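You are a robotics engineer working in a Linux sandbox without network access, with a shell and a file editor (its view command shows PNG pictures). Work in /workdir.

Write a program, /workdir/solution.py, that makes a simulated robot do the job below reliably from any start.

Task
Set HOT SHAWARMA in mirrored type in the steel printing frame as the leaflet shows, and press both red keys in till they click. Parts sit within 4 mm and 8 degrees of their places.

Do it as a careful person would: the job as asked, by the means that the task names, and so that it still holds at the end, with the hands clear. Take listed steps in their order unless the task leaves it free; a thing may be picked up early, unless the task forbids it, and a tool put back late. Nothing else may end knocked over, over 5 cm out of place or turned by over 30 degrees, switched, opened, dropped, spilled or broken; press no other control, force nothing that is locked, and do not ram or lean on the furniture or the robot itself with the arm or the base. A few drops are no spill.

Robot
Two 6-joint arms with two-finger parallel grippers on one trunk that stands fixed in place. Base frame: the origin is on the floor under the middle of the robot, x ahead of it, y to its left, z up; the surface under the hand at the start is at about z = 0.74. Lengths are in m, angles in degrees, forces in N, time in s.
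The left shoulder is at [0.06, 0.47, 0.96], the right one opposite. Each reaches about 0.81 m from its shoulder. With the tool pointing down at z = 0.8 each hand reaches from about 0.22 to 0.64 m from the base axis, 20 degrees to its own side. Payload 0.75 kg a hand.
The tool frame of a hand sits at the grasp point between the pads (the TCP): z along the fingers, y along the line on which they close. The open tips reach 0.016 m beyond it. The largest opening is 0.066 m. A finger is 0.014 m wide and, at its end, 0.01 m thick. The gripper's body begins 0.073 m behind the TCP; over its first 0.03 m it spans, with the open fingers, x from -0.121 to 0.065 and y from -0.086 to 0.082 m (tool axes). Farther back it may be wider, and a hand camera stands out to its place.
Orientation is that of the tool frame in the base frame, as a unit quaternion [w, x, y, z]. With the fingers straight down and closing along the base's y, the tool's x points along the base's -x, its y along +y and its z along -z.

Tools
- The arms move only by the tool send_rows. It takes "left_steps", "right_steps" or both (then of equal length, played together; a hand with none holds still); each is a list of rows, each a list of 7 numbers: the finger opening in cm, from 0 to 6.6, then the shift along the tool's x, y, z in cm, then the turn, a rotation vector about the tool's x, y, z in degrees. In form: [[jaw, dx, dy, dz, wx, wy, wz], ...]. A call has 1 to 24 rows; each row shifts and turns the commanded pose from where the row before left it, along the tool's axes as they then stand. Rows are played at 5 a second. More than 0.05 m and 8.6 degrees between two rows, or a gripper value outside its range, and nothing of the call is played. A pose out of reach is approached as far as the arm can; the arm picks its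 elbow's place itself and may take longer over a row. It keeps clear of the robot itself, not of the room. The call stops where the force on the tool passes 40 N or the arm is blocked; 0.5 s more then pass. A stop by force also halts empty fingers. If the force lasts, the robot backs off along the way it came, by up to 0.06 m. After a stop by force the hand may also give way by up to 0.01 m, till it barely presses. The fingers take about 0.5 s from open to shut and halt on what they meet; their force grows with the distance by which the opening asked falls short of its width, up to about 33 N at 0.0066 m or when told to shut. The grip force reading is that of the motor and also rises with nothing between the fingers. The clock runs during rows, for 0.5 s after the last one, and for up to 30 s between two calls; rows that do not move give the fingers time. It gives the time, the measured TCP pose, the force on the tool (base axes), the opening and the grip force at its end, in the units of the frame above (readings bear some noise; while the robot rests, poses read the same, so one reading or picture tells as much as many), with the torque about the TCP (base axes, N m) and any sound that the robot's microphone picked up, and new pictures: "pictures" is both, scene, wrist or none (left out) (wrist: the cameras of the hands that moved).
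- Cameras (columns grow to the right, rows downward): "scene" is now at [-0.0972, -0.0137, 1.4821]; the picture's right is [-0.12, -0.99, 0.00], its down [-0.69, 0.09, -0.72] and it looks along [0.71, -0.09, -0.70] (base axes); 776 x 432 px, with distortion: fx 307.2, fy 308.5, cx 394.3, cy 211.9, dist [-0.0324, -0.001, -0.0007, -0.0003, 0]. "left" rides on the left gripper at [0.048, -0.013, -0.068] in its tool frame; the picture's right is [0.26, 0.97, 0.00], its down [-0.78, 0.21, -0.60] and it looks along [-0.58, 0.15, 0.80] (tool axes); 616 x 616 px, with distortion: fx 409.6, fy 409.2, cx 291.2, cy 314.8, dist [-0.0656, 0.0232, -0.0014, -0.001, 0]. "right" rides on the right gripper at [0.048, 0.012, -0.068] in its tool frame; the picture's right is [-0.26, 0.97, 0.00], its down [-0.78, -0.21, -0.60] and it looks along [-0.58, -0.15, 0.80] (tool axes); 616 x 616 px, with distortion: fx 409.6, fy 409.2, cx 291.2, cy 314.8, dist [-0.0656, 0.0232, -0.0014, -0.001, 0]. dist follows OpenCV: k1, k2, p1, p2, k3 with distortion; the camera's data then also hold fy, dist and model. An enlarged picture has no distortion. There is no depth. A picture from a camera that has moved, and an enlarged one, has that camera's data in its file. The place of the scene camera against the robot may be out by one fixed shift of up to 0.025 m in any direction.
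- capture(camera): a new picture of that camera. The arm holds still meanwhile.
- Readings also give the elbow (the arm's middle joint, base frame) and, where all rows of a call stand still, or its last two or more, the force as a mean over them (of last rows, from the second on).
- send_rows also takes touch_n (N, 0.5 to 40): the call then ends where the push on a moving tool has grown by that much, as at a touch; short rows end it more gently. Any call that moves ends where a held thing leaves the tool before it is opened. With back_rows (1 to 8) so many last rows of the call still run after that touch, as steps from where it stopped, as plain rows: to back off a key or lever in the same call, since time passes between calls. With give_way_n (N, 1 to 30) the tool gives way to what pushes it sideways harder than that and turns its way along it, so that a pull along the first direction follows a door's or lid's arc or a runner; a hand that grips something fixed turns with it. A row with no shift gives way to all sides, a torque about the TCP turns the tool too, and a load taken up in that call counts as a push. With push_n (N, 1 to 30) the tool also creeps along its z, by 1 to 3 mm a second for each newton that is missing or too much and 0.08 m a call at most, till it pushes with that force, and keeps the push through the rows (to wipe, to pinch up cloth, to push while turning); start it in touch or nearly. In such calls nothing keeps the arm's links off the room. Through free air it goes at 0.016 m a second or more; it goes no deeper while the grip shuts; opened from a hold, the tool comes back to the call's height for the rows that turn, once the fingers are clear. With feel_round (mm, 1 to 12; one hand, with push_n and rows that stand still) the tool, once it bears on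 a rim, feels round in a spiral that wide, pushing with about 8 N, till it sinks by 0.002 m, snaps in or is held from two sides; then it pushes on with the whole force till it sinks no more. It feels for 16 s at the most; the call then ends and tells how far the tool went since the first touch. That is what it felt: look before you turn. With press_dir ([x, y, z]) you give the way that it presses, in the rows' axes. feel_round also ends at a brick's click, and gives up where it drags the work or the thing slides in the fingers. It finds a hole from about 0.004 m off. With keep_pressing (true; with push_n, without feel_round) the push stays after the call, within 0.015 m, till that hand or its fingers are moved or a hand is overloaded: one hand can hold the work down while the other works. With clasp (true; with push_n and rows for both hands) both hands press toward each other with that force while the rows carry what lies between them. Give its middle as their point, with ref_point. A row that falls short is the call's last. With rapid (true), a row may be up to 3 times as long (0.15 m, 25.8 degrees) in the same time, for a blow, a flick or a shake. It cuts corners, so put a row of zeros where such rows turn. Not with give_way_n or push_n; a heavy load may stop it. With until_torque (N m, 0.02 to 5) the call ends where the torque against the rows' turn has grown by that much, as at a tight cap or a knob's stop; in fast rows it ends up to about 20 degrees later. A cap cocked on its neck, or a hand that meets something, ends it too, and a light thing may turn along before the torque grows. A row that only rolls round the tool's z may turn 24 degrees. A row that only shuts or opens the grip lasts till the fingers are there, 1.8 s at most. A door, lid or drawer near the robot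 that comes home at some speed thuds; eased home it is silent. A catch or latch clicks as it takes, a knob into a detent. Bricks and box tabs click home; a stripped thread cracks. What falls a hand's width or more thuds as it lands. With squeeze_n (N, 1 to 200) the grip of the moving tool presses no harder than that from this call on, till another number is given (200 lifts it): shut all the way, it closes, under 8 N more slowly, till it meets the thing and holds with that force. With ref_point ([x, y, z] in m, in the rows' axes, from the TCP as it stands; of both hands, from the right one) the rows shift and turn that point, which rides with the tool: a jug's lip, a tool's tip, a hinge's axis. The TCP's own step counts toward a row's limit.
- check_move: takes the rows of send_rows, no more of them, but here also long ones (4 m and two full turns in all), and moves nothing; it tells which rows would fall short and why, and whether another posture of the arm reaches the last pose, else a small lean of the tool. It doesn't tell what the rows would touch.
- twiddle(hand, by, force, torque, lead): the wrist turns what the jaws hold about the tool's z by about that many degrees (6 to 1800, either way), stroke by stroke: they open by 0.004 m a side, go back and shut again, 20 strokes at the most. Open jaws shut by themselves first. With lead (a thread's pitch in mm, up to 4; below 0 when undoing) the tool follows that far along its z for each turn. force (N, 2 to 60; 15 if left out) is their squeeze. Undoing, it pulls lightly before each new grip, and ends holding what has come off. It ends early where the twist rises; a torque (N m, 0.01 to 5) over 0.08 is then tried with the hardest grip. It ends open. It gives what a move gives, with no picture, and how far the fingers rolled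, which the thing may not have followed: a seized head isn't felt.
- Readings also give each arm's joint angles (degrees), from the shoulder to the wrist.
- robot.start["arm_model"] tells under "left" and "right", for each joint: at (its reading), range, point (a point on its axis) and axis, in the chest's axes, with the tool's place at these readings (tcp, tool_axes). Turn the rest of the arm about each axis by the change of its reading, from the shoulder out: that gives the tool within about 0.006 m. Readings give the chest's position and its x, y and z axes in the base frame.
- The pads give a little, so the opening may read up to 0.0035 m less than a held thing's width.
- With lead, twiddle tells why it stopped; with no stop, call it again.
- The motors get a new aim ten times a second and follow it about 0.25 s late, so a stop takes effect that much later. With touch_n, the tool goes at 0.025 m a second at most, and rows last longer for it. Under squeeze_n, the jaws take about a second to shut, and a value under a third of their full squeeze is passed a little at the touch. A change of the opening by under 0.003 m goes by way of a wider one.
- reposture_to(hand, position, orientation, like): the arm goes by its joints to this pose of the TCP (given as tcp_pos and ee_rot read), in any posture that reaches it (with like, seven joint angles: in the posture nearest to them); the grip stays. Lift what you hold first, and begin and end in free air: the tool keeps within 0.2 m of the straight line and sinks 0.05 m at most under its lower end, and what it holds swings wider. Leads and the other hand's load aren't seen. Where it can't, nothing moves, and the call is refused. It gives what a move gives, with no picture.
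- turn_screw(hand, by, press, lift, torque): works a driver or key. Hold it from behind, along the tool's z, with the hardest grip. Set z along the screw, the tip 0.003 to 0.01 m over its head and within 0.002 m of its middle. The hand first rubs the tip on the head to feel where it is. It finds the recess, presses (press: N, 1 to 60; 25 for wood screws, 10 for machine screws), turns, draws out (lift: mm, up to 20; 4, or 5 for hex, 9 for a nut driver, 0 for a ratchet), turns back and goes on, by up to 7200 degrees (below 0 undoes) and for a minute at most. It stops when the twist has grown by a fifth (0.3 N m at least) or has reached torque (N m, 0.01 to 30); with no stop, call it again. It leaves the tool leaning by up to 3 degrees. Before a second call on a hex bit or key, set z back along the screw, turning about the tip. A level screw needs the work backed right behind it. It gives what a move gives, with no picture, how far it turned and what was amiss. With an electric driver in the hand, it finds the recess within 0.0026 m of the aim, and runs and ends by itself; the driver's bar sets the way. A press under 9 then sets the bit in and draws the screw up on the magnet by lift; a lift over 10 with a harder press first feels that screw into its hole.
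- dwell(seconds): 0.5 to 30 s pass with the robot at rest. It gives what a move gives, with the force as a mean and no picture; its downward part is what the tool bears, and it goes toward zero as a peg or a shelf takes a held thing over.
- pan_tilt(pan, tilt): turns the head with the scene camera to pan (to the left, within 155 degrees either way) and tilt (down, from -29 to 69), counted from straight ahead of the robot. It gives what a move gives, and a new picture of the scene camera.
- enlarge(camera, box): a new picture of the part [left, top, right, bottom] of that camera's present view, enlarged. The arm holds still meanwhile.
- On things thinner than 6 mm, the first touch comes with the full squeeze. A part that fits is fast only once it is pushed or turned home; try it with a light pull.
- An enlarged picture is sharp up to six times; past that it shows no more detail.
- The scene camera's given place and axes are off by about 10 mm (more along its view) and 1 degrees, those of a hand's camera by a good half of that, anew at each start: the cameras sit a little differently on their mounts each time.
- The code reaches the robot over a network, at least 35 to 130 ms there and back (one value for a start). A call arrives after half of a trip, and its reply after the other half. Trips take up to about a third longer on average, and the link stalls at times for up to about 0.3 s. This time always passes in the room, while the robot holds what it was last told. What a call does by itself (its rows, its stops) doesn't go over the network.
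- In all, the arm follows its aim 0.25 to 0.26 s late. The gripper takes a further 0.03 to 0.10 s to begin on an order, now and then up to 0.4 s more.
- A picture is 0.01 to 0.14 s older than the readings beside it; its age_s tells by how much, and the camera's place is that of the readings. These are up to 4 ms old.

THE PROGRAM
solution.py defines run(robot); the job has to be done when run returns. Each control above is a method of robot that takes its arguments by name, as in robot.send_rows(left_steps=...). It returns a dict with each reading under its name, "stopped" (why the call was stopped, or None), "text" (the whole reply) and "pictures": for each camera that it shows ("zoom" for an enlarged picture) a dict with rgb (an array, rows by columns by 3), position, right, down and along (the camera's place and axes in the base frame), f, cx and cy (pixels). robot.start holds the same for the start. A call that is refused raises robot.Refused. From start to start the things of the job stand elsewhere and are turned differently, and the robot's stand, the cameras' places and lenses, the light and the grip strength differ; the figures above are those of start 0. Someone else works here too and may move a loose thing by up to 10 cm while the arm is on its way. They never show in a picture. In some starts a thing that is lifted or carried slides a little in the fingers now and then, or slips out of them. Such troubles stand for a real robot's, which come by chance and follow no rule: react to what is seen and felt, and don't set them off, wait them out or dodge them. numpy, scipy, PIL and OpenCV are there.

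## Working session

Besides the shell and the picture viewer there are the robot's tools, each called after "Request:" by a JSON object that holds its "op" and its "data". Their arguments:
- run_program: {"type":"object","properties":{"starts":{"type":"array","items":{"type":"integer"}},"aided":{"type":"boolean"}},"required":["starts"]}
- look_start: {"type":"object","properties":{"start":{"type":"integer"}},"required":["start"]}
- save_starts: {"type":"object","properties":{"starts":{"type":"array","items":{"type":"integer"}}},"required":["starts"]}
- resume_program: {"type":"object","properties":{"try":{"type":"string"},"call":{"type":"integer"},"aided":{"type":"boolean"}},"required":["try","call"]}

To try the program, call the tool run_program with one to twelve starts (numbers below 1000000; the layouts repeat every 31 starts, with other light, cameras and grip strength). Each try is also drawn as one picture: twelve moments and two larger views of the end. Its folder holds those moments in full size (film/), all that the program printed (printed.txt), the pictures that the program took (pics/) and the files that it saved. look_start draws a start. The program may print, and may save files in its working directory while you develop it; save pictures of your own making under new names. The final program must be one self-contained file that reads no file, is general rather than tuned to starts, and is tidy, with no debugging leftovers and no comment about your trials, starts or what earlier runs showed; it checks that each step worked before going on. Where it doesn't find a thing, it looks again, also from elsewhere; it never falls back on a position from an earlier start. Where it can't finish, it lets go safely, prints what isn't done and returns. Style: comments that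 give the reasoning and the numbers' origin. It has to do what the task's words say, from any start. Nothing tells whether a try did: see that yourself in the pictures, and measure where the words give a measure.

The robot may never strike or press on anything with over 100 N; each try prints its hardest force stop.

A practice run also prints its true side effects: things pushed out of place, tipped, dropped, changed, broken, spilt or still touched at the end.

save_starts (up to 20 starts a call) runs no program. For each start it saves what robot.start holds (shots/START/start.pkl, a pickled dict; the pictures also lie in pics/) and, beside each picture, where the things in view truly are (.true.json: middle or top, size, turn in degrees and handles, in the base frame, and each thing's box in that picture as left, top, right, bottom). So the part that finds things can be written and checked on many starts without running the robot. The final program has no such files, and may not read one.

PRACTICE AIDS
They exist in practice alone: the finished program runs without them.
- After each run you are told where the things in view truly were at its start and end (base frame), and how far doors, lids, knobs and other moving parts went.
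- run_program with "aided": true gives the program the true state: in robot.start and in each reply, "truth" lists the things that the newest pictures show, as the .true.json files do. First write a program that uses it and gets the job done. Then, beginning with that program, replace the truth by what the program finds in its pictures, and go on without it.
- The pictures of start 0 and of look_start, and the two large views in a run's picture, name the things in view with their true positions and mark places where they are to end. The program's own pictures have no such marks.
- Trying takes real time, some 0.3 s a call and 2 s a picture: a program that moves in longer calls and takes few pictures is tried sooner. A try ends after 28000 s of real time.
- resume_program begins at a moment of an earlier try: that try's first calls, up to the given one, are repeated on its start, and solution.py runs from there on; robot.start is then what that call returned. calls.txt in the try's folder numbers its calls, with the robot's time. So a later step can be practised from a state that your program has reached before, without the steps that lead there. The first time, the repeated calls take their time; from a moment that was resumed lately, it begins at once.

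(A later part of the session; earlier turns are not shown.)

```bash
cd /workdir; cat dev/x14.py; cat dev/mk.sh; cat src/i_job.py
```

```text
def tumbling(job,seed,counts):
    rng=np.random.default_rng(seed);ins=Job.insert
    def insert(job,entry):
        n=entry.place.name;arm=job.held.arm
        if counts.get(n,0)>0:
            counts[n]-=1
            if n=='bar': lean=spin(x=rng.choice([-1,1])*58*DEG)
            else: lean=spin(y=rng.choice([-1,1])*45*DEG)@spin(x=rng.uniform(-30,30)*DEG)
            P=arm.tool;P=hand_pose(apply(P,TIP)+(.045 if n=='bar' else .03)*UP,heading_of(P))
            arm.go(P@shift(*-TIP));arm.go(P@lean@shift(*-TIP));arm.grip(WIDEST);job.robot.dwell(seconds=1);job.held=None
            arm.go(shift(z=.03)@P@shift(*-TIP))
            print('DROP',n);raise Trouble('tumbled')
        return ins(job,entry)
    Job.insert=insert
def run(robot):
    robot=calls(robot);t=time.time();seed=int(abs(robot.start['left_tcp_pos'][0])*1e4)
    job=Job(robot);job.attempt(job.calibrate);save(job,'cal')
    job.places=[job.places[0]]+job.places[-2:]
    for p in job.places[1:]: p.before=None
    def insert(job,entry):
        print('WOULD INSERT',entry.place.name);g=job.held
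        job.set_down(best_rest({g:0},{g:0},MIDDLE,job.relief())[2]);job.clear();log('end',job.head.look(job.things[-1].at[:2]-.05,job.things[-1].at[:2]+.05))
        todo.pop(0)
    Job.insert=insert;counts={};tumbling(job,seed,counts)
    todo=['bar','key','key','bar','key'];well=True;last=None
    for _ in range(70):
        if not todo: break
        if last!=len(todo): last=len(todo);counts[todo[0]]=1
        def step():
            if job.missing(): job.fetch(job.missing()[0])
            else: job.advance(job.places[0 if todo[0]=='bar' else 1])
        well=job.attempt(step if well else job.recover)
    job.finish();builtins.print('left',todo);print('time',time.time()-t)
#!/bin/bash
# builds solution.py from src: plain (log lines stripped), or with an experiment file and saved state
cd /workdir
if [ -n "$1" ]; then cat src/*.py dev/dbg.py > solution.py
 if [ -n "$2" ]; then echo "BLOB='$(base64 -w0 $2)'" >> solution.py; fi
 cat $1 >> solution.py
else cat src/*.py | grep -vE '^\s*log\(' > solution.py; fi
python3 -c "import ast;ast.parse(open('solution.py').read())"


# ----------------------------------------------------------------------------
# The job
# ----------------------------------------------------------------------------

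def flat(T):
    return on_table(T[0, 3], T[1, 3], yaw_of(T))


def covering(view, things):
    """The pixels that the fingers and these things hide."""
    hidden = view.hidden.copy()
    for thing in things:
        seen = apply(inv(view.T) @ thing.T, corners(thing.name, 1 * MM))
        if seen[:, 2].min() > 0.01:
            view.cover(hidden, seen)
    return hidden


class Job:
    def __init__(self, robot):
        self.robot = robot
        self.arms = [Arm(robot, side) for side in ("right", "left")]
        self.head, self.calibrated = Head(robot), False
        self.places, self.things, self.frame, self.space = leaflet(), [], None, Space()
        self.busy = None    # the arm that is out over the table
        self.held = None    # its grasp, while it holds a part
        self.checked = True    # nothing has happened to the forme since it was last seen to be right
        self.tried = []    # where picks have failed, and with which kind of grasp
        self.doubted = []    # things that may not be as the scene camera shows them
        self.faults = []    # what was seen to be wrong in a line that is locked already

    # ---- knowing what is where

    def set_parts(self, frame=None):
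        frame = self.frame.T if frame is None else frame
        return [Thing(place.name, frame @ place.part) for place in self.places if place.part is not None]

    def everything(self):
        return [self.frame, *self.things, *self.set_parts()] if self.frame else []

    def relief(self, without=None):
        return Relief(self.space, [thing for thing in self.everything() if thing is not without])

    def is_loose(self, thing):
        """Tells a part that stands on the table from one that has fallen or is in the frame, or from its picture on the leaflet."""
        barred = self.space.tall | self.space.footprint(self.frame, -3 * MM)
        return thing.T[2, 2] > np.cos(12 * DEG) and thing.at[2] < TABLE + 7 * MM and not barred[self.space.footprint(thing, 0)].any()

    def missing(self):
        """The parts that are still needed and are not known to stand on the table."""
        needed = collections.Counter(place.name for place in self.places if place.part is None)
        return list(needed - collections.Counter(thing.name for thing in self.things))

    def nearest_arm(self, at):
        return min(self.arms, key=lambda arm: np.linalg.norm(at - arm.chain.shoulder))

    def survey(self):
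        """Looks over the table with the scene camera: once whole, then enlarged in four parts."""
        self.clear()
        slack = spread([0, 0, 3], [0.5, 0.5, 0])
        views = [self.head.look(*FIELD)]
        self.space.note_leaflets(views[0])
        frames = (find_frame(view, *FIELD) for view in itertools.chain(views, self.sweep()))
        frame = next(filter(None, frames), None)
        if not frame:
            raise Trouble("the frame is not to be seen")
        self.frame = frame
        self.clear()
        self.frame_pose(self.head.look(self.frame.at[:2] - 0.13, self.frame.at[:2] + 0.13))
        found = find_plain(views[0], "bar", *FIELD, slack)
        (x0, y0), (x1, y1) = FIELD
        for xs, ys in itertools.product(((x0, 0.46), (0.40, x1)), ((y0, 0.03), (-0.07, y1))):
            views.append(self.head.look(*zip(xs, ys)))
            found += find_type(views[-1], *FIELD, slack) + find_plain(views[-1], "key", *FIELD, slack)
        found = [Thing(thing.name, flat(thing.T)) for thing in without_doubles(found)]
        self.things = [t for t in found if self.is_loose(t) and not any(t.name == other.name and overlap(t, other) for other in self.doubted)]
        for view in views:
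            self.space.carve(view, self.everything())
        log("survey", self.frame.at / MM, "".join(sorted(t.name[0] for t in self.things)))
        return views

    def peer(self, arm, at, twist=0, tilt=0, height=0.11):
        """A picture of a spot by a hand's camera, from as near as reach and leaflets allow. The hand
        is turned outwards against the arm by `twist` degrees, and leans away from it by `tilt`."""
        shoulder, relief = arm.chain.shoulder, self.relief()
        bearing = np.arctan2(at[1] - shoulder[1], at[0] - shoulder[0])
        out, heading = np.array([np.cos(bearing), np.sin(bearing), 0]), bearing + twist * DEG * np.sign(shoulder[1])
        T = hand_pose((at[0] - 0.03 * np.cos(heading), at[1] - 0.03 * np.sin(heading), TABLE + height),
                      heading, np.cross(out, UP) * tilt * DEG)
        for _ in range(30):
            if arm.chain.margins(T)[0] < 7.5 * DEG or relief.leeway(apply(T, hand_points(WIDEST)[1])) < 0.035:
                T = shift(*-0.01 * out) @ T
        arm.opening = WIDEST
        self.travel(arm, T)
        return arm.look()

    def sweep(self):
        """Pictures by the hands' cameras that together cover the table from above."""
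        for arm in self.arms:
            for x, y in ((0.3, 0.05), (0.45, 0.05), (0.58, 0.1), (0.48, 0.24), (0.32, 0.24)):
                yield self.peer(arm, (x, y * np.sign(arm.chain.shoulder[1])), tilt=10, height=0.17)

    def seek(self, name):
        """A part that the survey does not show: its colour is looked for, first by the scene camera and
        then from the hands, and a spot where it shows is looked at from all round."""
        clutter, known, relief = Relief(self.space, []), self.everything(), self.relief()
        self.clear()
        for view in itertools.chain([self.head.look(*FIELD)], self.sweep()):
            for spot in Clue(name, view, Grid(*FIELD, 3 * MM), known, clutter).spots():
                half = np.linalg.norm(SIZE[name]) / 2 + (60 if name == "bar" else 22) * MM
                grid = Grid(spot - half, spot + half, (2.5 if name == "bar" else 1.7) * MM)
                self.clear()
                views = [self.head.look(spot[:2] - half - 0.02, spot[:2] + half + 0.02)]
                views += [self.peer(self.nearest_arm(spot), spot, twist) for twist in (-110, 0, 110)]
                T = locate(name, spot, [Clue(name, view, grid, known, clutter) for view in views], relief)
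                log("stray", views, T is not None and Thing(name, T), name, spot, known, self.space)
                if T is not None:
                    return Thing(name, way_up(name, T, views))
            # What stands among clutter is known only by its face or outline.
            for thing in find_parts(view, spread([0, 0, 3], [0.5, 0.5, 0])) if view.owner is not self.head else ():
                if thing.name == name and self.is_loose(thing) and not any(overlap(thing, other) for other in known):
                    return thing
        raise Trouble(f"no {name} is to be seen")

    def calibrate(self):
        """Each hand looks at the blocks in postures as unlike each other as those of the work."""
        for self.busy in self.arms:
            self.clear()
        views = self.survey()
        blocks = np.array([thing.at for thing in self.things if thing.name in TYPE])
        if len(blocks) < 6:
            raise Trouble("too few blocks are to be seen")
        for view in views:
            view.sightings = sight(view, self.things, 4 * MM)
        adjust(views)
        for arm in self.arms:
            side = np.sign(arm.chain.shoulder[1])
            near = blocks[np.argsort(np.linalg.norm(blocks - arm.chain.shoulder, axis=1))[:11]]
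            middle, far, own, across = near.mean(0), *(near[np.argmax(near[:, :2] @ d)] for d in ((1, 0), (0, side), (0, -side)))
            for posture in ((middle, 0, 0), (middle, 70, 15), (far, -30, 25), (own, -110, 0), (own, 20, 0),
                            (middle, 130, 0), (across, 20, 30), (middle, -140, 5)):
                add_hand_view(views, self.peer(arm, *posture), self.things)
        # What was measured with the scene camera's errors still unknown is measured again.
        self.clear()
        self.space = Space()
        self.survey()
        for view in views:
            self.space.carve(view, self.everything())
        self.calibrated = True

    # ---- moving about

    def travel(self, arm, goal):
        if self.busy is not arm:
            self.clear()
        self.busy = arm
        arm.go(*route(arm, goal, self.relief(), [self.held.load()] if self.held else []))

    def clear(self):
        """Takes the working hand up and out to its own side, where it hides nothing."""
        arm = self.busy
        if arm:
            arm.go(shift(z=max(0, TABLE + 0.14 - arm.tool[2, 3])) @ arm.tool)
            arm.opening = 0 if self.held else WIDEST
            self.travel(arm, hand_pose((0.3, 0.52 * np.sign(arm.chain.shoulder[1]), 1.02), 0))
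            self.busy = None

    def settle(self, arm, goal, within):
        """Repeats a move in free air till the fingertips are near enough."""
        for _ in range(3):
            if np.linalg.norm(arm.miss(goal)) > within:
                arm.go(goal)

    # ---- handling

    def pick(self, thing, grasp):
        arm = grasp.arm
        arm.opening = grasp.opening
        self.tried.append((thing.middle, grasp.kind))
        self.travel(arm, shift(z=0.025) @ thing.T @ grasp.tool @ shift(z=-0.015))
        view = arm.look()
        loose = self.is_loose(thing)
        doubt = spread([3, 3, 0], [0, 0, 3]) if loose else spread(1.5, 3)
        T, fit = fit_near(view, model(thing.name), around(thing.T, 4 * MM) if loose else [thing.T], doubt)
        log("pick", view, thing.name, T, fit, thing.T)
        if loose and (not fit.good(0.55) or thing.name == "key" and way_up("key", T, [view])[2, 2] < 0):
            self.doubted.append(thing)
            raise Trouble(f"the {thing.name} does not stand as it seemed to")
        # Wedged among others, a stray part shows few edges, but it has just been looked at from all round.
        goal = (T if fit.good(0.4) else thing.T) @ grasp.tool
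        arm.go(shift(z=0.02) @ goal, pace=0.015)
        self.settle(arm, shift(z=0.02) @ goal, 2.5 * MM)
        arm.go(goal, pace=0.008)
        log("down", arm.miss(goal) / MM) if arm.miss(goal)[2] > 3 * MM else 0
        if arm.miss(goal)[2] < 7 * MM:    # any higher, and a finger has landed on something
            self.settle(arm, goal, 1.5 * MM)
        if np.linalg.norm(arm.miss(goal)[:2]) > 3 * MM or not -4.5 * MM < arm.miss(goal)[2] < 3 * MM:
            log("miss", arm.miss(goal) / MM, arm.force, arm.q / DEG)
            raise Trouble(f"the fingers do not get down beside the {thing.name}")
        arm.grip(0)
        log("grip", (arm.width - grasp.width) / MM) if grasp.roll or abs(arm.width - grasp.width + 1 * MM) > 1 * MM else 0
        # The pads give by about 1 mm; a rolled hand holds the part by two opposite edges.
        if not -3.5 * MM < arm.width - grasp.width < 1.5 * MM + 15 * MM * abs(grasp.roll):
            self.doubted.append(thing)
            raise Trouble(f"the fingers did not close squarely on the {thing.name}")
        self.things.remove(thing)
        self.tried.pop()
        self.held, grasp.tool = grasp, grasp.squared
        arm.go(shift(z=0.035) @ arm.tool, pace=0.015)

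    def look_holding(self):
        """A picture, and how the part sits in the fingers: the pads fix it sideways, but it may slide or swing."""
        grasp, arm = self.held, self.held.arm
        view, carry = arm.look(), adjoint(grasp.tool)
        doubt = carry @ spread([2.5, 0.5, 2.5], [1 + abs(grasp.roll) / DEG / 2, 3, 1]) @ carry.T
        fits = []
        rolls = (0, grasp.roll / 2, -grasp.roll / 2) if grasp.roll else (0,)
        for slid, swung, rolled in itertools.product((0, 2, -2, 4, -4, 6, -6, 9), (0, 5, -5), rolls):
            # Slides along the line of sight hardly show, so the guesses lie across it.
            moved = shift(0.85 * slid * MM, 0, 0.5 * slid * MM) @ shift(*TIP) @ spin(rolled, swung * DEG) @ shift(*-TIP)
            fits.append(fit_part(view, grasp.name, inv(arm.mount()) @ moved @ inv(grasp.tool), doubt, 8))
            if fits[-1].good(0.8):
                break
        fit = max(fits, key=lambda fit: fit.share)
        log("held", view, grasp.name, view.T @ fit.T, fit, view.T @ inv(arm.mount()) @ inv(grasp.tool))
        if fit.good():
            grasp.tool = inv(arm.mount() @ fit.T)
        view.hidden = covering(view, [Thing(grasp.name, view.T @ inv(grasp.tool @ arm.mount()))])
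        return view

    def release(self):
        arm = self.held.arm
        arm.go(arm.tool)
        arm.grip(self.held.width + 7 * MM)
        self.held = None
        arm.go(shift(z=0.03) @ arm.tool, pace=0.01)

    def set_down(self, T):
        grasp, arm = self.held, self.held.arm
        self.travel(arm, shift(z=0.035) @ T @ grasp.tool)
        self.look_holding()
        arm.go(shift(z=8 * MM) @ T @ grasp.tool, pace=0.015)
        arm.go(shift(z=-1 * MM) @ T @ grasp.tool, pace=0.004, touching=True)
        high = arm.miss(T @ grasp.tool)[2]
        if high > 10 * MM:
            raise Trouble(f"the {grasp.name} does not get down to the table")
        self.things.append(Thing(grasp.name, flat(arm.tool @ inv(grasp.tool))))
        self.release()
        if high > 4 * MM:
            raise Trouble(f"the {grasp.name} did not come down flat")

    def frame_pose(self, view):
        """The frame as this picture shows it, or None if it shows too little of it."""
        edges = functools.partial(forme_edges, [(place.name, place.part) for place in self.places if place.part is not None])
        T = fit_near(view, edges, around(self.frame.T, 4 * MM), spread([2.5, 2.5, 0], [0, 0, 1]), 0.55)[0]
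        T, fit = fit_near(view, edges, [T], spread([1, 1, 0], [0, 0, 0.3]))
        log("frame", view, edges, T, fit, self.frame.T)
        if fit.good(0.4):
            self.frame.T = flat(T)
            return T

    def hover(self, arm, hand):
        """Brings the tool to a pose in the frame's axes, and gives the frame as seen from there,
        or, where the load hides it, from a little higher and nearer its middle."""
        for away in (0, 0.5):
            self.travel(arm, self.frame.T @ shift(-away * hand[0, 3], -away * hand[1, 3], away * 0.03) @ hand)
            frame = self.frame_pose(self.look_holding() if self.held else arm.look())
            if frame is not None:
                if away:
                    self.travel(arm, frame @ hand)
                return frame
        raise Trouble("the frame is not where it was")

    def work_in(self, entry, frame):
        """Goes through the steps of an entry, and tells whether the part is in its slot."""
        arm, origin = entry.grasp.arm, np.zeros(5)
        free, *steps = entry.steps()
        # Lined up first: landing on the edge of the block before, the part would pull that over.
        self.settle(arm, shift(z=13 * MM) @ entry.tool(frame, *free), 2.5 * MM)
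        arm.go(entry.tool(frame, *free), pace=0.008)
        self.settle(arm, entry.tool(frame, *free), 1.8 * MM)
        log("+", entry.where(frame))
        for step in steps:
            feels, aim = np.array(step[:2]) == 3, origin + step
            # Friction holds the soft arm back: where it falls short it gets one more push.
            for _ in range(2):
                arm.go(entry.tool(frame, *aim), pace=0.003, touching=True)
                at = entry.where(frame)
                log("+", at)
                short = np.r_[feels & (at[:2] < -1.2), at[2] > max(step[2] + 2, 8)]
                if not short.any():
                    break
                aim[:3] += short * (3, 3, -3)
            origin[:2] += feels * at[:2]
            if at[2] > max(step[2] + 3, 9):
                break
        log("steps", entry.overhang() / MM)
        # With one end on the rim, the bar's middle is still 6 mm up.
        seated = at[2] <= (4.5 if entry.place.name == "bar" else 9)
        if not seated:
            # Off the walls first, or it would drag its neighbour up.
            arm.go(shift(z=1 * MM) @ entry.tool(frame, *(at - (1, 1, 0)), *step[3:]), shift(z=0.02) @ arm.tool, pace=0.005)
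        return seated

    def insert(self, entry):
        place, arm, clicks = entry.place, self.held.arm, self.held.arm.clicks
        for _ in range(5):
            frame = self.hover(arm, shift(z=13 * MM) @ entry.tool(np.eye(4), *entry.steps()[0]))
            if entry.last_height() > 8 or entry.overhang() > 0.5 * MM:
                raise Trouble(f"the {place.name} has slid too far in the fingers")
            if self.work_in(entry, frame):
                break
        else:
            raise Trouble(f"the {place.name} does not go into its place")
        along = entry.end * entry.where(frame)[0] * MM
        self.release()
        place.part = shift(along) @ shift(*place.T[:3, 3]) @ entry.facing
        if place.name == "key":
            place.locked = arm.clicks > clicks
        else:
            view = arm.look()
            seen = self.frame_pose(view)
            # A block that does not close up tells of one before it that has fallen over.
            self.checked = self.sits(place, view, frame if seen is None else seen) and abs(place.gap()) < 3 * MM
        # The whole forme is looked over before each key goes in, and before they are pressed.
        self.checked &= all(place.part is None for place in self.places[-3:])

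    def sits(self, place, view, frame):
        """Whether the picture shows the part down in its place; notes where along the line it is."""
        starts = [frame @ shift(x * MM) @ place.part for x in (0, -2, 2, -5)]
        T, fit = fit_near(view, model(place.name, face=True), starts, spread([2, 0.5, 1.5], 1.5))
        off = twist_of(inv(place.part) @ inv(frame) @ T)
        log("placed", view, model(place.name, True), T, fit, frame @ shift(*place.T[:3, 3]) @ pose(place.part[:3, :3]))
        if fit.good(0.5) and place.name != "bar":
            place.part = place.part @ shift(off[0])
        return fit.good(0.5) and abs(off[2]) < 2.5 * MM

    def press(self, place):
        """Presses a key with the closed fingertips, which keep 4.5 mm off the type, as that is 3 mm higher."""
        relief, options = self.relief(), []
        for arm, quarter, tilt in itertools.product(self.arms, range(4), range(0, 21, 5)):
            top = place.T @ shift(2.5 * MM - (PAD_HALF, PAD_THICK)[quarter % 2], 0, SIZE["key"][2] + PAD_HALF * np.sin(tilt * DEG) / 2)
            hand = top @ spin(z=quarter * np.pi / 2) @ hand_pose((0, 0, 0), 0, (0, -tilt * DEG, 0)) @ shift(*-TIP)
            cost = (tilt / 10) ** 2 + 0.3 * (arm is not self.busy) + 0.5 * (quarter % 2) + 3 * place.failed.count((arm, quarter))
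            options.append((cost + strain(arm, self.frame.T @ hand) + crowding(relief, self.frame.T @ hand), arm, quarter, hand))
        _, arm, quarter, hand = min(options, key=lambda o: o[0])
        place.failed.append((arm, quarter))
        arm.opening = 25 * MM
        T, clicks = self.hover(arm, shift(z=0.04) @ hand) @ hand, arm.clicks
        arm.opening = 0
        arm.go(shift(z=7 * MM) @ T, pace=0.008)
        self.settle(arm, shift(z=7 * MM) @ T, 1.2 * MM)
        # The arm yields by about 1 mm for each newton, and a key clicks at 3 to 10 N.
        for depth in (-1, 2, 5, 9, 14):
            arm.go(shift(z=-depth * MM) @ T, pace=0.003, touching=True)
            log("press", arm.side, quarter, depth, arm.miss(T) / MM, arm.force, arm.clicks)
            if arm.clicks > clicks or arm.force[2] > 20:
                break
        high = arm.miss(T)[2]
        arm.go(shift(z=0.03) @ T, pace=0.01)
        place.locked = arm.clicks > clicks
        self.checked = bool(self.undone())    # the finished forme gets a last look
        if not place.locked:
            if high > 5 * MM:    # it has not gone down into its slot, and has to be set again
                place.part = None
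            raise Trouble("a key does not click")

    def stroke(self, thing, arm, ends):
        """Draws the closed fingertips over a part, aimed 3 mm below its top, which makes about 3 N."""
        arm.opening = 25 * MM
        self.travel(arm, shift(z=0.035) @ thing.T @ ends[0])
        view = arm.look()
        T, fit = fit_near(view, model(thing.name), [thing.T], spread(1.5, 3))
        log("stroke", view, thing.name, T, fit, thing.T)
        first, last = (T if fit.good(0.4) else thing.T) @ ends
        arm.opening, self.tried = 0, []
        arm.go(shift(z=7 * MM) @ first, pace=0.008)
        self.settle(arm, shift(z=7 * MM) @ first, 1.2 * MM)
        arm.go(shift(z=-3 * MM) @ first, shift(z=-3 * MM) @ last, pace=0.003, touching=True)
        log("stroked", arm.miss(last) / MM)
        arm.go(shift(z=0.03) @ arm.tool, pace=0.01)
        self.recover()

    def nudge(self, thing):
        """Drags a part that no grasp can take a little way."""
        cost, arm, ends = best_stroke(self.arms, thing, yaw_of(self.frame.T) + np.arange(0, 360, 45) * DEG, self.relief(thing))
        log("nudge", thing.name, cost)
        if cost == np.inf:
            raise Trouble(f"no hand can get at the {thing.name}")
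        self.stroke(thing, arm, ends)

    # ---- deciding

    def fetch(self, name):
        """Finds a missing part, and takes it one step towards standing upright on the table."""
        thing = self.seek(name)
        self.things.append(thing)
        if self.is_loose(thing):
            thing.T = flat(thing.T)
            return
        relief = self.relief(thing)
        # No grasp can roll the bar off its side, but it tips over under a finger like a domino.
        if name == "bar" and abs(thing.T[2, 1]) > np.cos(12 * DEG) and thing.middle[2] < TABLE + 11 * MM:
            cost, arm, ends = best_stroke(self.arms, thing, yaw_of(thing.T) + np.array([-90, 90]) * DEG, relief)
            log("topple", cost)
            if cost < 12:
                return self.stroke(thing, arm, ends)
        firsts = picks(Grasp.righting(self.arms, thing), thing, relief, self.tried)
        cost, grasp, T = best_rest(firsts, dict.fromkeys(firsts, 0), MIDDLE, relief)
        log("fetch", name, cost, grasp and (grasp.kind, grasp.tilt / DEG, T[:3, 3] / MM, T[:3, 2]))
        if cost > 70:
            return self.nudge(thing)
        self.pick(thing, grasp)
        self.set_down(T)
        self.recover()

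    def advance(self, place):
        """One move towards filling a place: straight into it, or to a spot where the part can be gripped better."""
        things = [thing for thing in self.things if thing.name == place.name]
        relief, options = self.relief(), []
        entries = {g: best_entry(g, place, self.frame.T, relief) for g in Grasp.for_frame(self.arms, place.name)}
        for thing in things:
            options += [(cost + entries[g][0] + 0.3 * (g.arm is not self.busy), thing, g, entries[g][1])
                        for g, cost in picks(entries, thing, self.relief(thing), self.tried).items()]
        for thing in things if min([o[0] for o in options], default=np.inf) > 9 else ():
            relief = self.relief(thing)
            firsts = picks(Grasp.any_way(self.arms, place.name), thing, relief, self.tried)
            cost, grasp, T = best_rest(firsts, {g: more + g.cost for g, (more, _) in entries.items()}, thing.at, relief)
            options.append((cost + 8, thing, grasp, T))
        cost, thing, grasp, goal = min(options, key=lambda o: o[0])
        if cost > 60:
            return self.nudge(thing)
        log("plan", place.name, cost, str(grasp.kind[:2]), float(grasp.kind[2]), grasp.kind[3], grasp.tilt / DEG, grasp.roll / DEG, goal.cost if isinstance(goal, Entry) else goal[:2, 3] / MM)
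        self.pick(thing, grasp)
        if isinstance(goal, Entry):
            self.insert(goal)
        else:
            self.set_down(goal)

    def let_go(self):
        """Frees the working hand, wherever it was stopped; a part that is still held is set down."""
        arm = self.busy
        if self.held and arm.width < self.held.width - 4 * MM:
            self.held = None
        if self.held:
            T = best_rest({self.held: 0}, {self.held: 0}, self.frame.at, self.relief())[2]
            if T is None:
                raise Trouble(f"there is no room to set the {self.held.name} down")
            self.doubted.append(Thing(self.held.name, T))
            self.set_down(T)
        elif arm and arm.tool[2, 3] < TABLE + 0.07:
            arm.grip(min(max(arm.width + 7 * MM, arm.opening), WIDEST))
            arm.go(shift(z=0.03) @ arm.tool)
            log("after trouble", arm.look())

    def recover(self):
        self.checked = False
        self.let_go()
        self.survey()

    def amiss(self):
        """Looks the forme over with the scene camera, and from a hand at each part that seems wrong there."""
        def wrong(places, view):
            frame = self.frame_pose(view)
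            return [place for place in places if not self.sits(place, view, self.frame.T if frame is None else frame)]

        self.clear()
        filled = [place for place in self.places if place.part is not None and place.name != "key"]
        for place in wrong(filled[1:] or filled, self.head.look(self.frame.at[:2] - 0.11, self.frame.at[:2] + 0.11)):
            at = (self.frame.T @ place.T)[:3, 3]
            yield from wrong([place], self.peer(self.nearest_arm(at), at, height=0.09))

    def inspect(self):
        """A line with a fault in it is taken out from its end, a part at a time; a locked one is left alone."""
        self.faults = []
        for place in self.amiss():
            if not any(other.locked for other in place.line):
                last = [place, *(other for other in place.line if other.part is not None)][-1]
                log("vacate", place.name, last.name)
                last.part = None
                return self.fetch(last.name)
            self.faults.append(f"seating the {place.name}")
        self.checked = True

    def undone(self):
        return ([f"setting the {place.name}" for place in self.places if place.part is None]
                + ["pressing a key" for place in self.places if place.name == "key" and not place.locked])

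    def next_step(self):
        empty = [place for place in self.places if place.part is None]
        if not self.calibrated:
            self.calibrate()
        elif self.missing():
            self.fetch(self.missing()[0])
        elif not self.checked:
            self.inspect()
        elif empty:
            self.advance(empty[0])
        else:
            self.press(next(place for place in self.places if place.name == "key" and not place.locked))

    def attempt(self, step):
        try:
            step()
            return True
        except (Trouble, self.robot.Refused) as trouble:
            print("Trouble:", trouble)
            log("TROUBLE", self.busy and self.busy.tool[:3, 3] / MM)
            return False

    def work(self):
        """Goes on till the job is done, or 40 steps in a row have brought it no further."""
        least, idle, well = len(self.undone()), 0, True
        while (self.undone() or not self.checked) and idle < 40:
            well = self.attempt(self.next_step if well else self.recover)
            left = len(self.undone())
            least, idle = min(least, left), 0 if left < least else idle + 1

    def finish(self):
        """Empty hands, out of the way."""
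        for _ in range(3):
            if self.attempt(self.let_go) and self.attempt(self.clear):
                break


def run(robot):
    job = Job(robot)
    job.work()
    job.finish()
    left = job.undone() + job.faults
    print("Not done: " + ", ".join(left) if left else "The forme is set and both keys have clicked.")
```

```bash
cd /workdir; cp -r src dev/src_028; for s in 63 68 69 70; do echo == $s; grep -E "DROP|topple|stroke|locate|fetch|Trouble|WOULD|nudge|grip|miss|end " runs/028_start$s/log.txt | cut -c1-200; done
```

```text
== 63
DROP bar
Trouble: tumbled
WOULD INSERT bar
end #7
DROP key
Trouble: tumbled
WOULD INSERT key
end #12
DROP key
Trouble: tumbled
Trouble: the key does not stand as it seemed to
locate key [445.1 -19.9 746.7] [-5.1 -8.6 -0.9] 1001 840 70
fetch key 26.6 (('right', 2, np.float64(0.0), 0, np.float64(0.0)), 14.999999999999998, array([ 400., -170.,  747.]), array([-1., -0.,  0.]))
Trouble: the key does not stand as it seemed to
locate key [ 388.5 -169.7  745.4] [-10.   -0.1   1. ] 1052 964 25
fetch key 5.3 (('right', 0, np.float64(0.0), 0, np.float64(0.0)), -29.999999999999996, array([ 392.2, -171.3,  741.8]), array([-0.2,  0.1,  1. ]))
locate key [ 396.3 -175.1  748.6] [ -0.2  -0.2 -10. ] 952 870 18
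WOULD INSERT key
end #33
DROP bar
Trouble: tumbled
WOULD INSERT bar
end #38
DROP key
Trouble: tumbled
locate key [510.6 -86.6 754.2] [ 8.3 -5.6  0. ] 860 762 23
fetch key 4.5 (('right', 3, np.float64(0.0), 0, np.float64(0.0)), -29.999999999999996, array([427.4,  10. , 743.9]), array([0.3, 0. , 1. ]))
WOULD INSERT key
end #48
== 68
DROP bar
Trouble: tumbled
WOULD INSERT bar
end #7
DROP key
Trouble: tumbled
locate key [505.  198.9 746.6] [-4.4 -9.   0.7] 1129 1052 6
fetch key 5.8 (('left', 2, np.float64(1.0), 0, np.float64(0.0)), -29.999999999999996, array([530. , 112.6, 741.8]), array([ 0. , -0.3,  1. ]))
miss [-2.8  2.9 -1.8] [ 0.7 -0.2  0.8] [ 34.8  58.8  51.4   8.1  66.2 -58.3]
Trouble: the fingers do not get down beside the key
WOULD INSERT key
end #20
DROP key
Trouble: tumbled
locate key [336.7 153.1 746.7] [ 8.5  5.3 -0. ] 1011 942 3
fetch key 25.6 (('left', 0, np.float64(0.0), 0, np.float64(0.0)), 0.0, array([340.,  90., 747.]), array([1., 0., 0.]))
Trouble: the key does not stand as it seemed to
locate key [351.1  88.5 746.6] [-10.    0.1   0.3] 1107 1025 1
fetch key 7.9 (('left', 0, np.float64(-1.0), 0, np.float64(0.0)), -29.999999999999996, array([550. , 112.6, 741.8]), array([-0. , -0.3,  1. ]))
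WOULD INSERT key
end #38
DROP bar
Trouble: tumbled
locate key [350.9  89.4 749.8] [  0.    0.2 -10. ] 974 893 3
WOULD INSERT bar
end #44
DROP key
Trouble: tumbled
WOULD INSERT key
end #51
== 69
DROP bar
Trouble: tumbled
WOULD INSERT bar
end #7
DROP key
Trouble: tumbled
locate key [426.9 204.  747.2] [ 7.8  6.2 -0.9] 1120 1029 3
fetch key 28.0 (('left', 3, np.float64(0.0), 0, np.float64(0.0)), -29.999999999999996, array([385. ,  98.7, 747. ]), array([ 0.5, -0.9,  0. ]))
locate key [390.1  88.3 747.1] [ 5.2 -8.6  0. ] 1061 973 2
fetch key 25.4 (('left', 0, np.float64(0.0), 0, np.float64(0.0)), 0.0, array([401.3,  65. , 747. ]), array([0.9, 0.5, 0. ]))
locate key [408.8  70.3 746.9] [-8.6 -5.1  0.7] 1100 1000 1
fetch key 6.1 (('left', 2, np.float64(0.0), 0, np.float64(0.0)), -29.999999999999996, array([350. , 187.4, 741.8]), array([-0. ,  0.3,  1. ]))
WOULD INSERT key
end #27
DROP key
Trouble: tumbled
locate key [542.4 101.6 746.6] [-9.9 -1.2  0.2] 1109 1038 0
fetch key 4.0 (('left', 2, np.float64(0.0), 0, np.float64(0.0)), -29.999999999999996, array([331.3,  92.2, 741.8]), array([-0.1, -0.2,  1. ]))
WOULD INSERT key
end #37
DROP bar
Trouble: tumbled
WOULD INSERT bar
end #44
DROP key
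Trouble: tumbled
locate key [413.  149.3 747. ] [-7.7  6.3 -0.5] 1081 1015 5
fetch key 25.4 (('left', 1, np.float64(0.0), 0, np.float64(0.0)), 0.0, array([405. ,  78.7, 747. ]), array([ 0.5, -0.9,  0. ]))
locate key [410.5  68.4 746.4] [-5.1  8.6 -0. ] 1058 973 0
fetch key 25.4 (('left', 1, np.float64(0.0), 0, np.float64(0.0)), 0.0, array([415. ,  61.3, 747. ]), array([-0.5,  0.9,  0. ]))
locate key [409.4  68.3 746.6] [ 5.  -8.7  0. ] 1065 971 1
fetch key 25.4 (('left', 0, np.float64(0.0), 0, np.float64(0.0)), 0.0, array([418.7,  75. , 747. ]), array([-0.9, -0.5,  0. ]))
locate key [409.5  69.7 746.6] [ 8.7  5.  -0.4] 1097 1004 2
fetch key 5.8 (('left', 0, np.float64(0.0), 0, np.float64(0.0)), -29.999999999999996, array([350. , 187.4, 741.8]), array([0. , 0.3, 1. ]))
WOULD INSERT key
end #69
== 70
DROP bar
Trouble: tumbled
WOULD INSERT bar
end #7
DROP key
Trouble: tumbled
locate key [324.9  71.7 753.9] [-8.9 -4.6  0.3] 833 739 3
fetch key 6.2 (('left', 3, np.float64(0.0), 0, np.float64(0.0)), 45.0, array([387.4,  10. , 743.9]), array([0.3, 0. , 1. ]))
WOULD INSERT key
end #17
DROP key
Trouble: tumbled
locate key [358.8  -2.  747.6] [-5.9  7.9 -1.7] 1070 965 17
fetch key 5.0 (('right', 2, np.float64(0.0), 0, np.float64(0.0)), -29.999999999999996, array([290. , 167.4, 741.8]), array([-0. ,  0.3,  1. ]))
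WOULD INSERT key
end #27
DROP bar
Trouble: tumbled
locate bar [ 346.4 -201.8  748.4] [ -0.2 -10.   -0.2] 1932 1908 3
topple 3.1
stroke #31 bar 0.95/114 [-0.1  0.  -1.  -0.8  0.3 -0.6]
stroked [ 1.4 -3.8 -1. ]
locate bar [ 347.  -182.5  748.9] [ -0.6 -10.    0. ] 1940 1897 12
topple 4.6
stroke #35 bar 0.93/119 [ 0.2 -0.3 -1.5 -0.2 -0.2 -0.4]
stroked [ 1.6  2.9 -0.6]
locate bar [ 348.3 -203.3  748.3] [ 0.8 10.   0. ] 1935 1859 30
topple 1.8
stroke #39 bar 0.80/127 [-1.1 -1.1 -0.5  0.   0.1 -0.3]
stroked [ 4.1 -1.7  1.2]
locate bar [ 354.7 -181.1  748.5] [ 0.1 10.  -0.4] 2016 1877 29
topple 4.8
stroke #43 bar 0.93/114 [ 0.  -0.2  1.8  0.3  0.   0.6]
stroked [ 1.   2.8 -0.2]
locate bar [ 354.7 -201.8  748.9] [ -0.8 -10.   -0. ] 1917 1806 61
topple 1.1
stroke #47 bar 0.97/115 [-0.4 -0.3  1.1  0.7  0.3 -0. ]
stroked [ 2.2 -1.5 -0.3]
locate bar [ 357.9 -180.4  748.6] [-1.2 -9.9  0. ] 1915 1881 2
topple 3.8
stroke #51 bar 0.97/115 [-0.5  0.  -1.2 -0.7 -0.1  0.3]
stroked [ 0.9 -0.5 -3.2]
grip 3.8
Trouble: the fingers did not close squarely on the bar
locate bar [ 356.8 -187.   746.9] [ 0.   0.1 10. ] 2178 2151 4
WOULD INSERT bar
end #60
DROP key
Trouble: tumbled
locate bar [ 351.2 -188.5  746. ] [1.2 0.1 9.9] 2466 2418 1
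locate key [477.2 -78.8 746.6] [ 2.7 -9.6  0.4] 1087 1008 3
fetch key 20.9 (('left', 2, np.float64(-1.0), 0, np.float64(0.0)), -29.999999999999996, array([307.4, 130. , 741.8]), array([0.3, 0. , 1. ]))
Trouble: the key does not get down to the table
locate bar [ 350.6 -188.6  746.4] [ 1.3 -0.   9.9] 2458 2429 4
locate key [512.7  49.  749.6] [-0.6 -0.  10. ] 925 847 8
WOULD INSERT key
end #73
```

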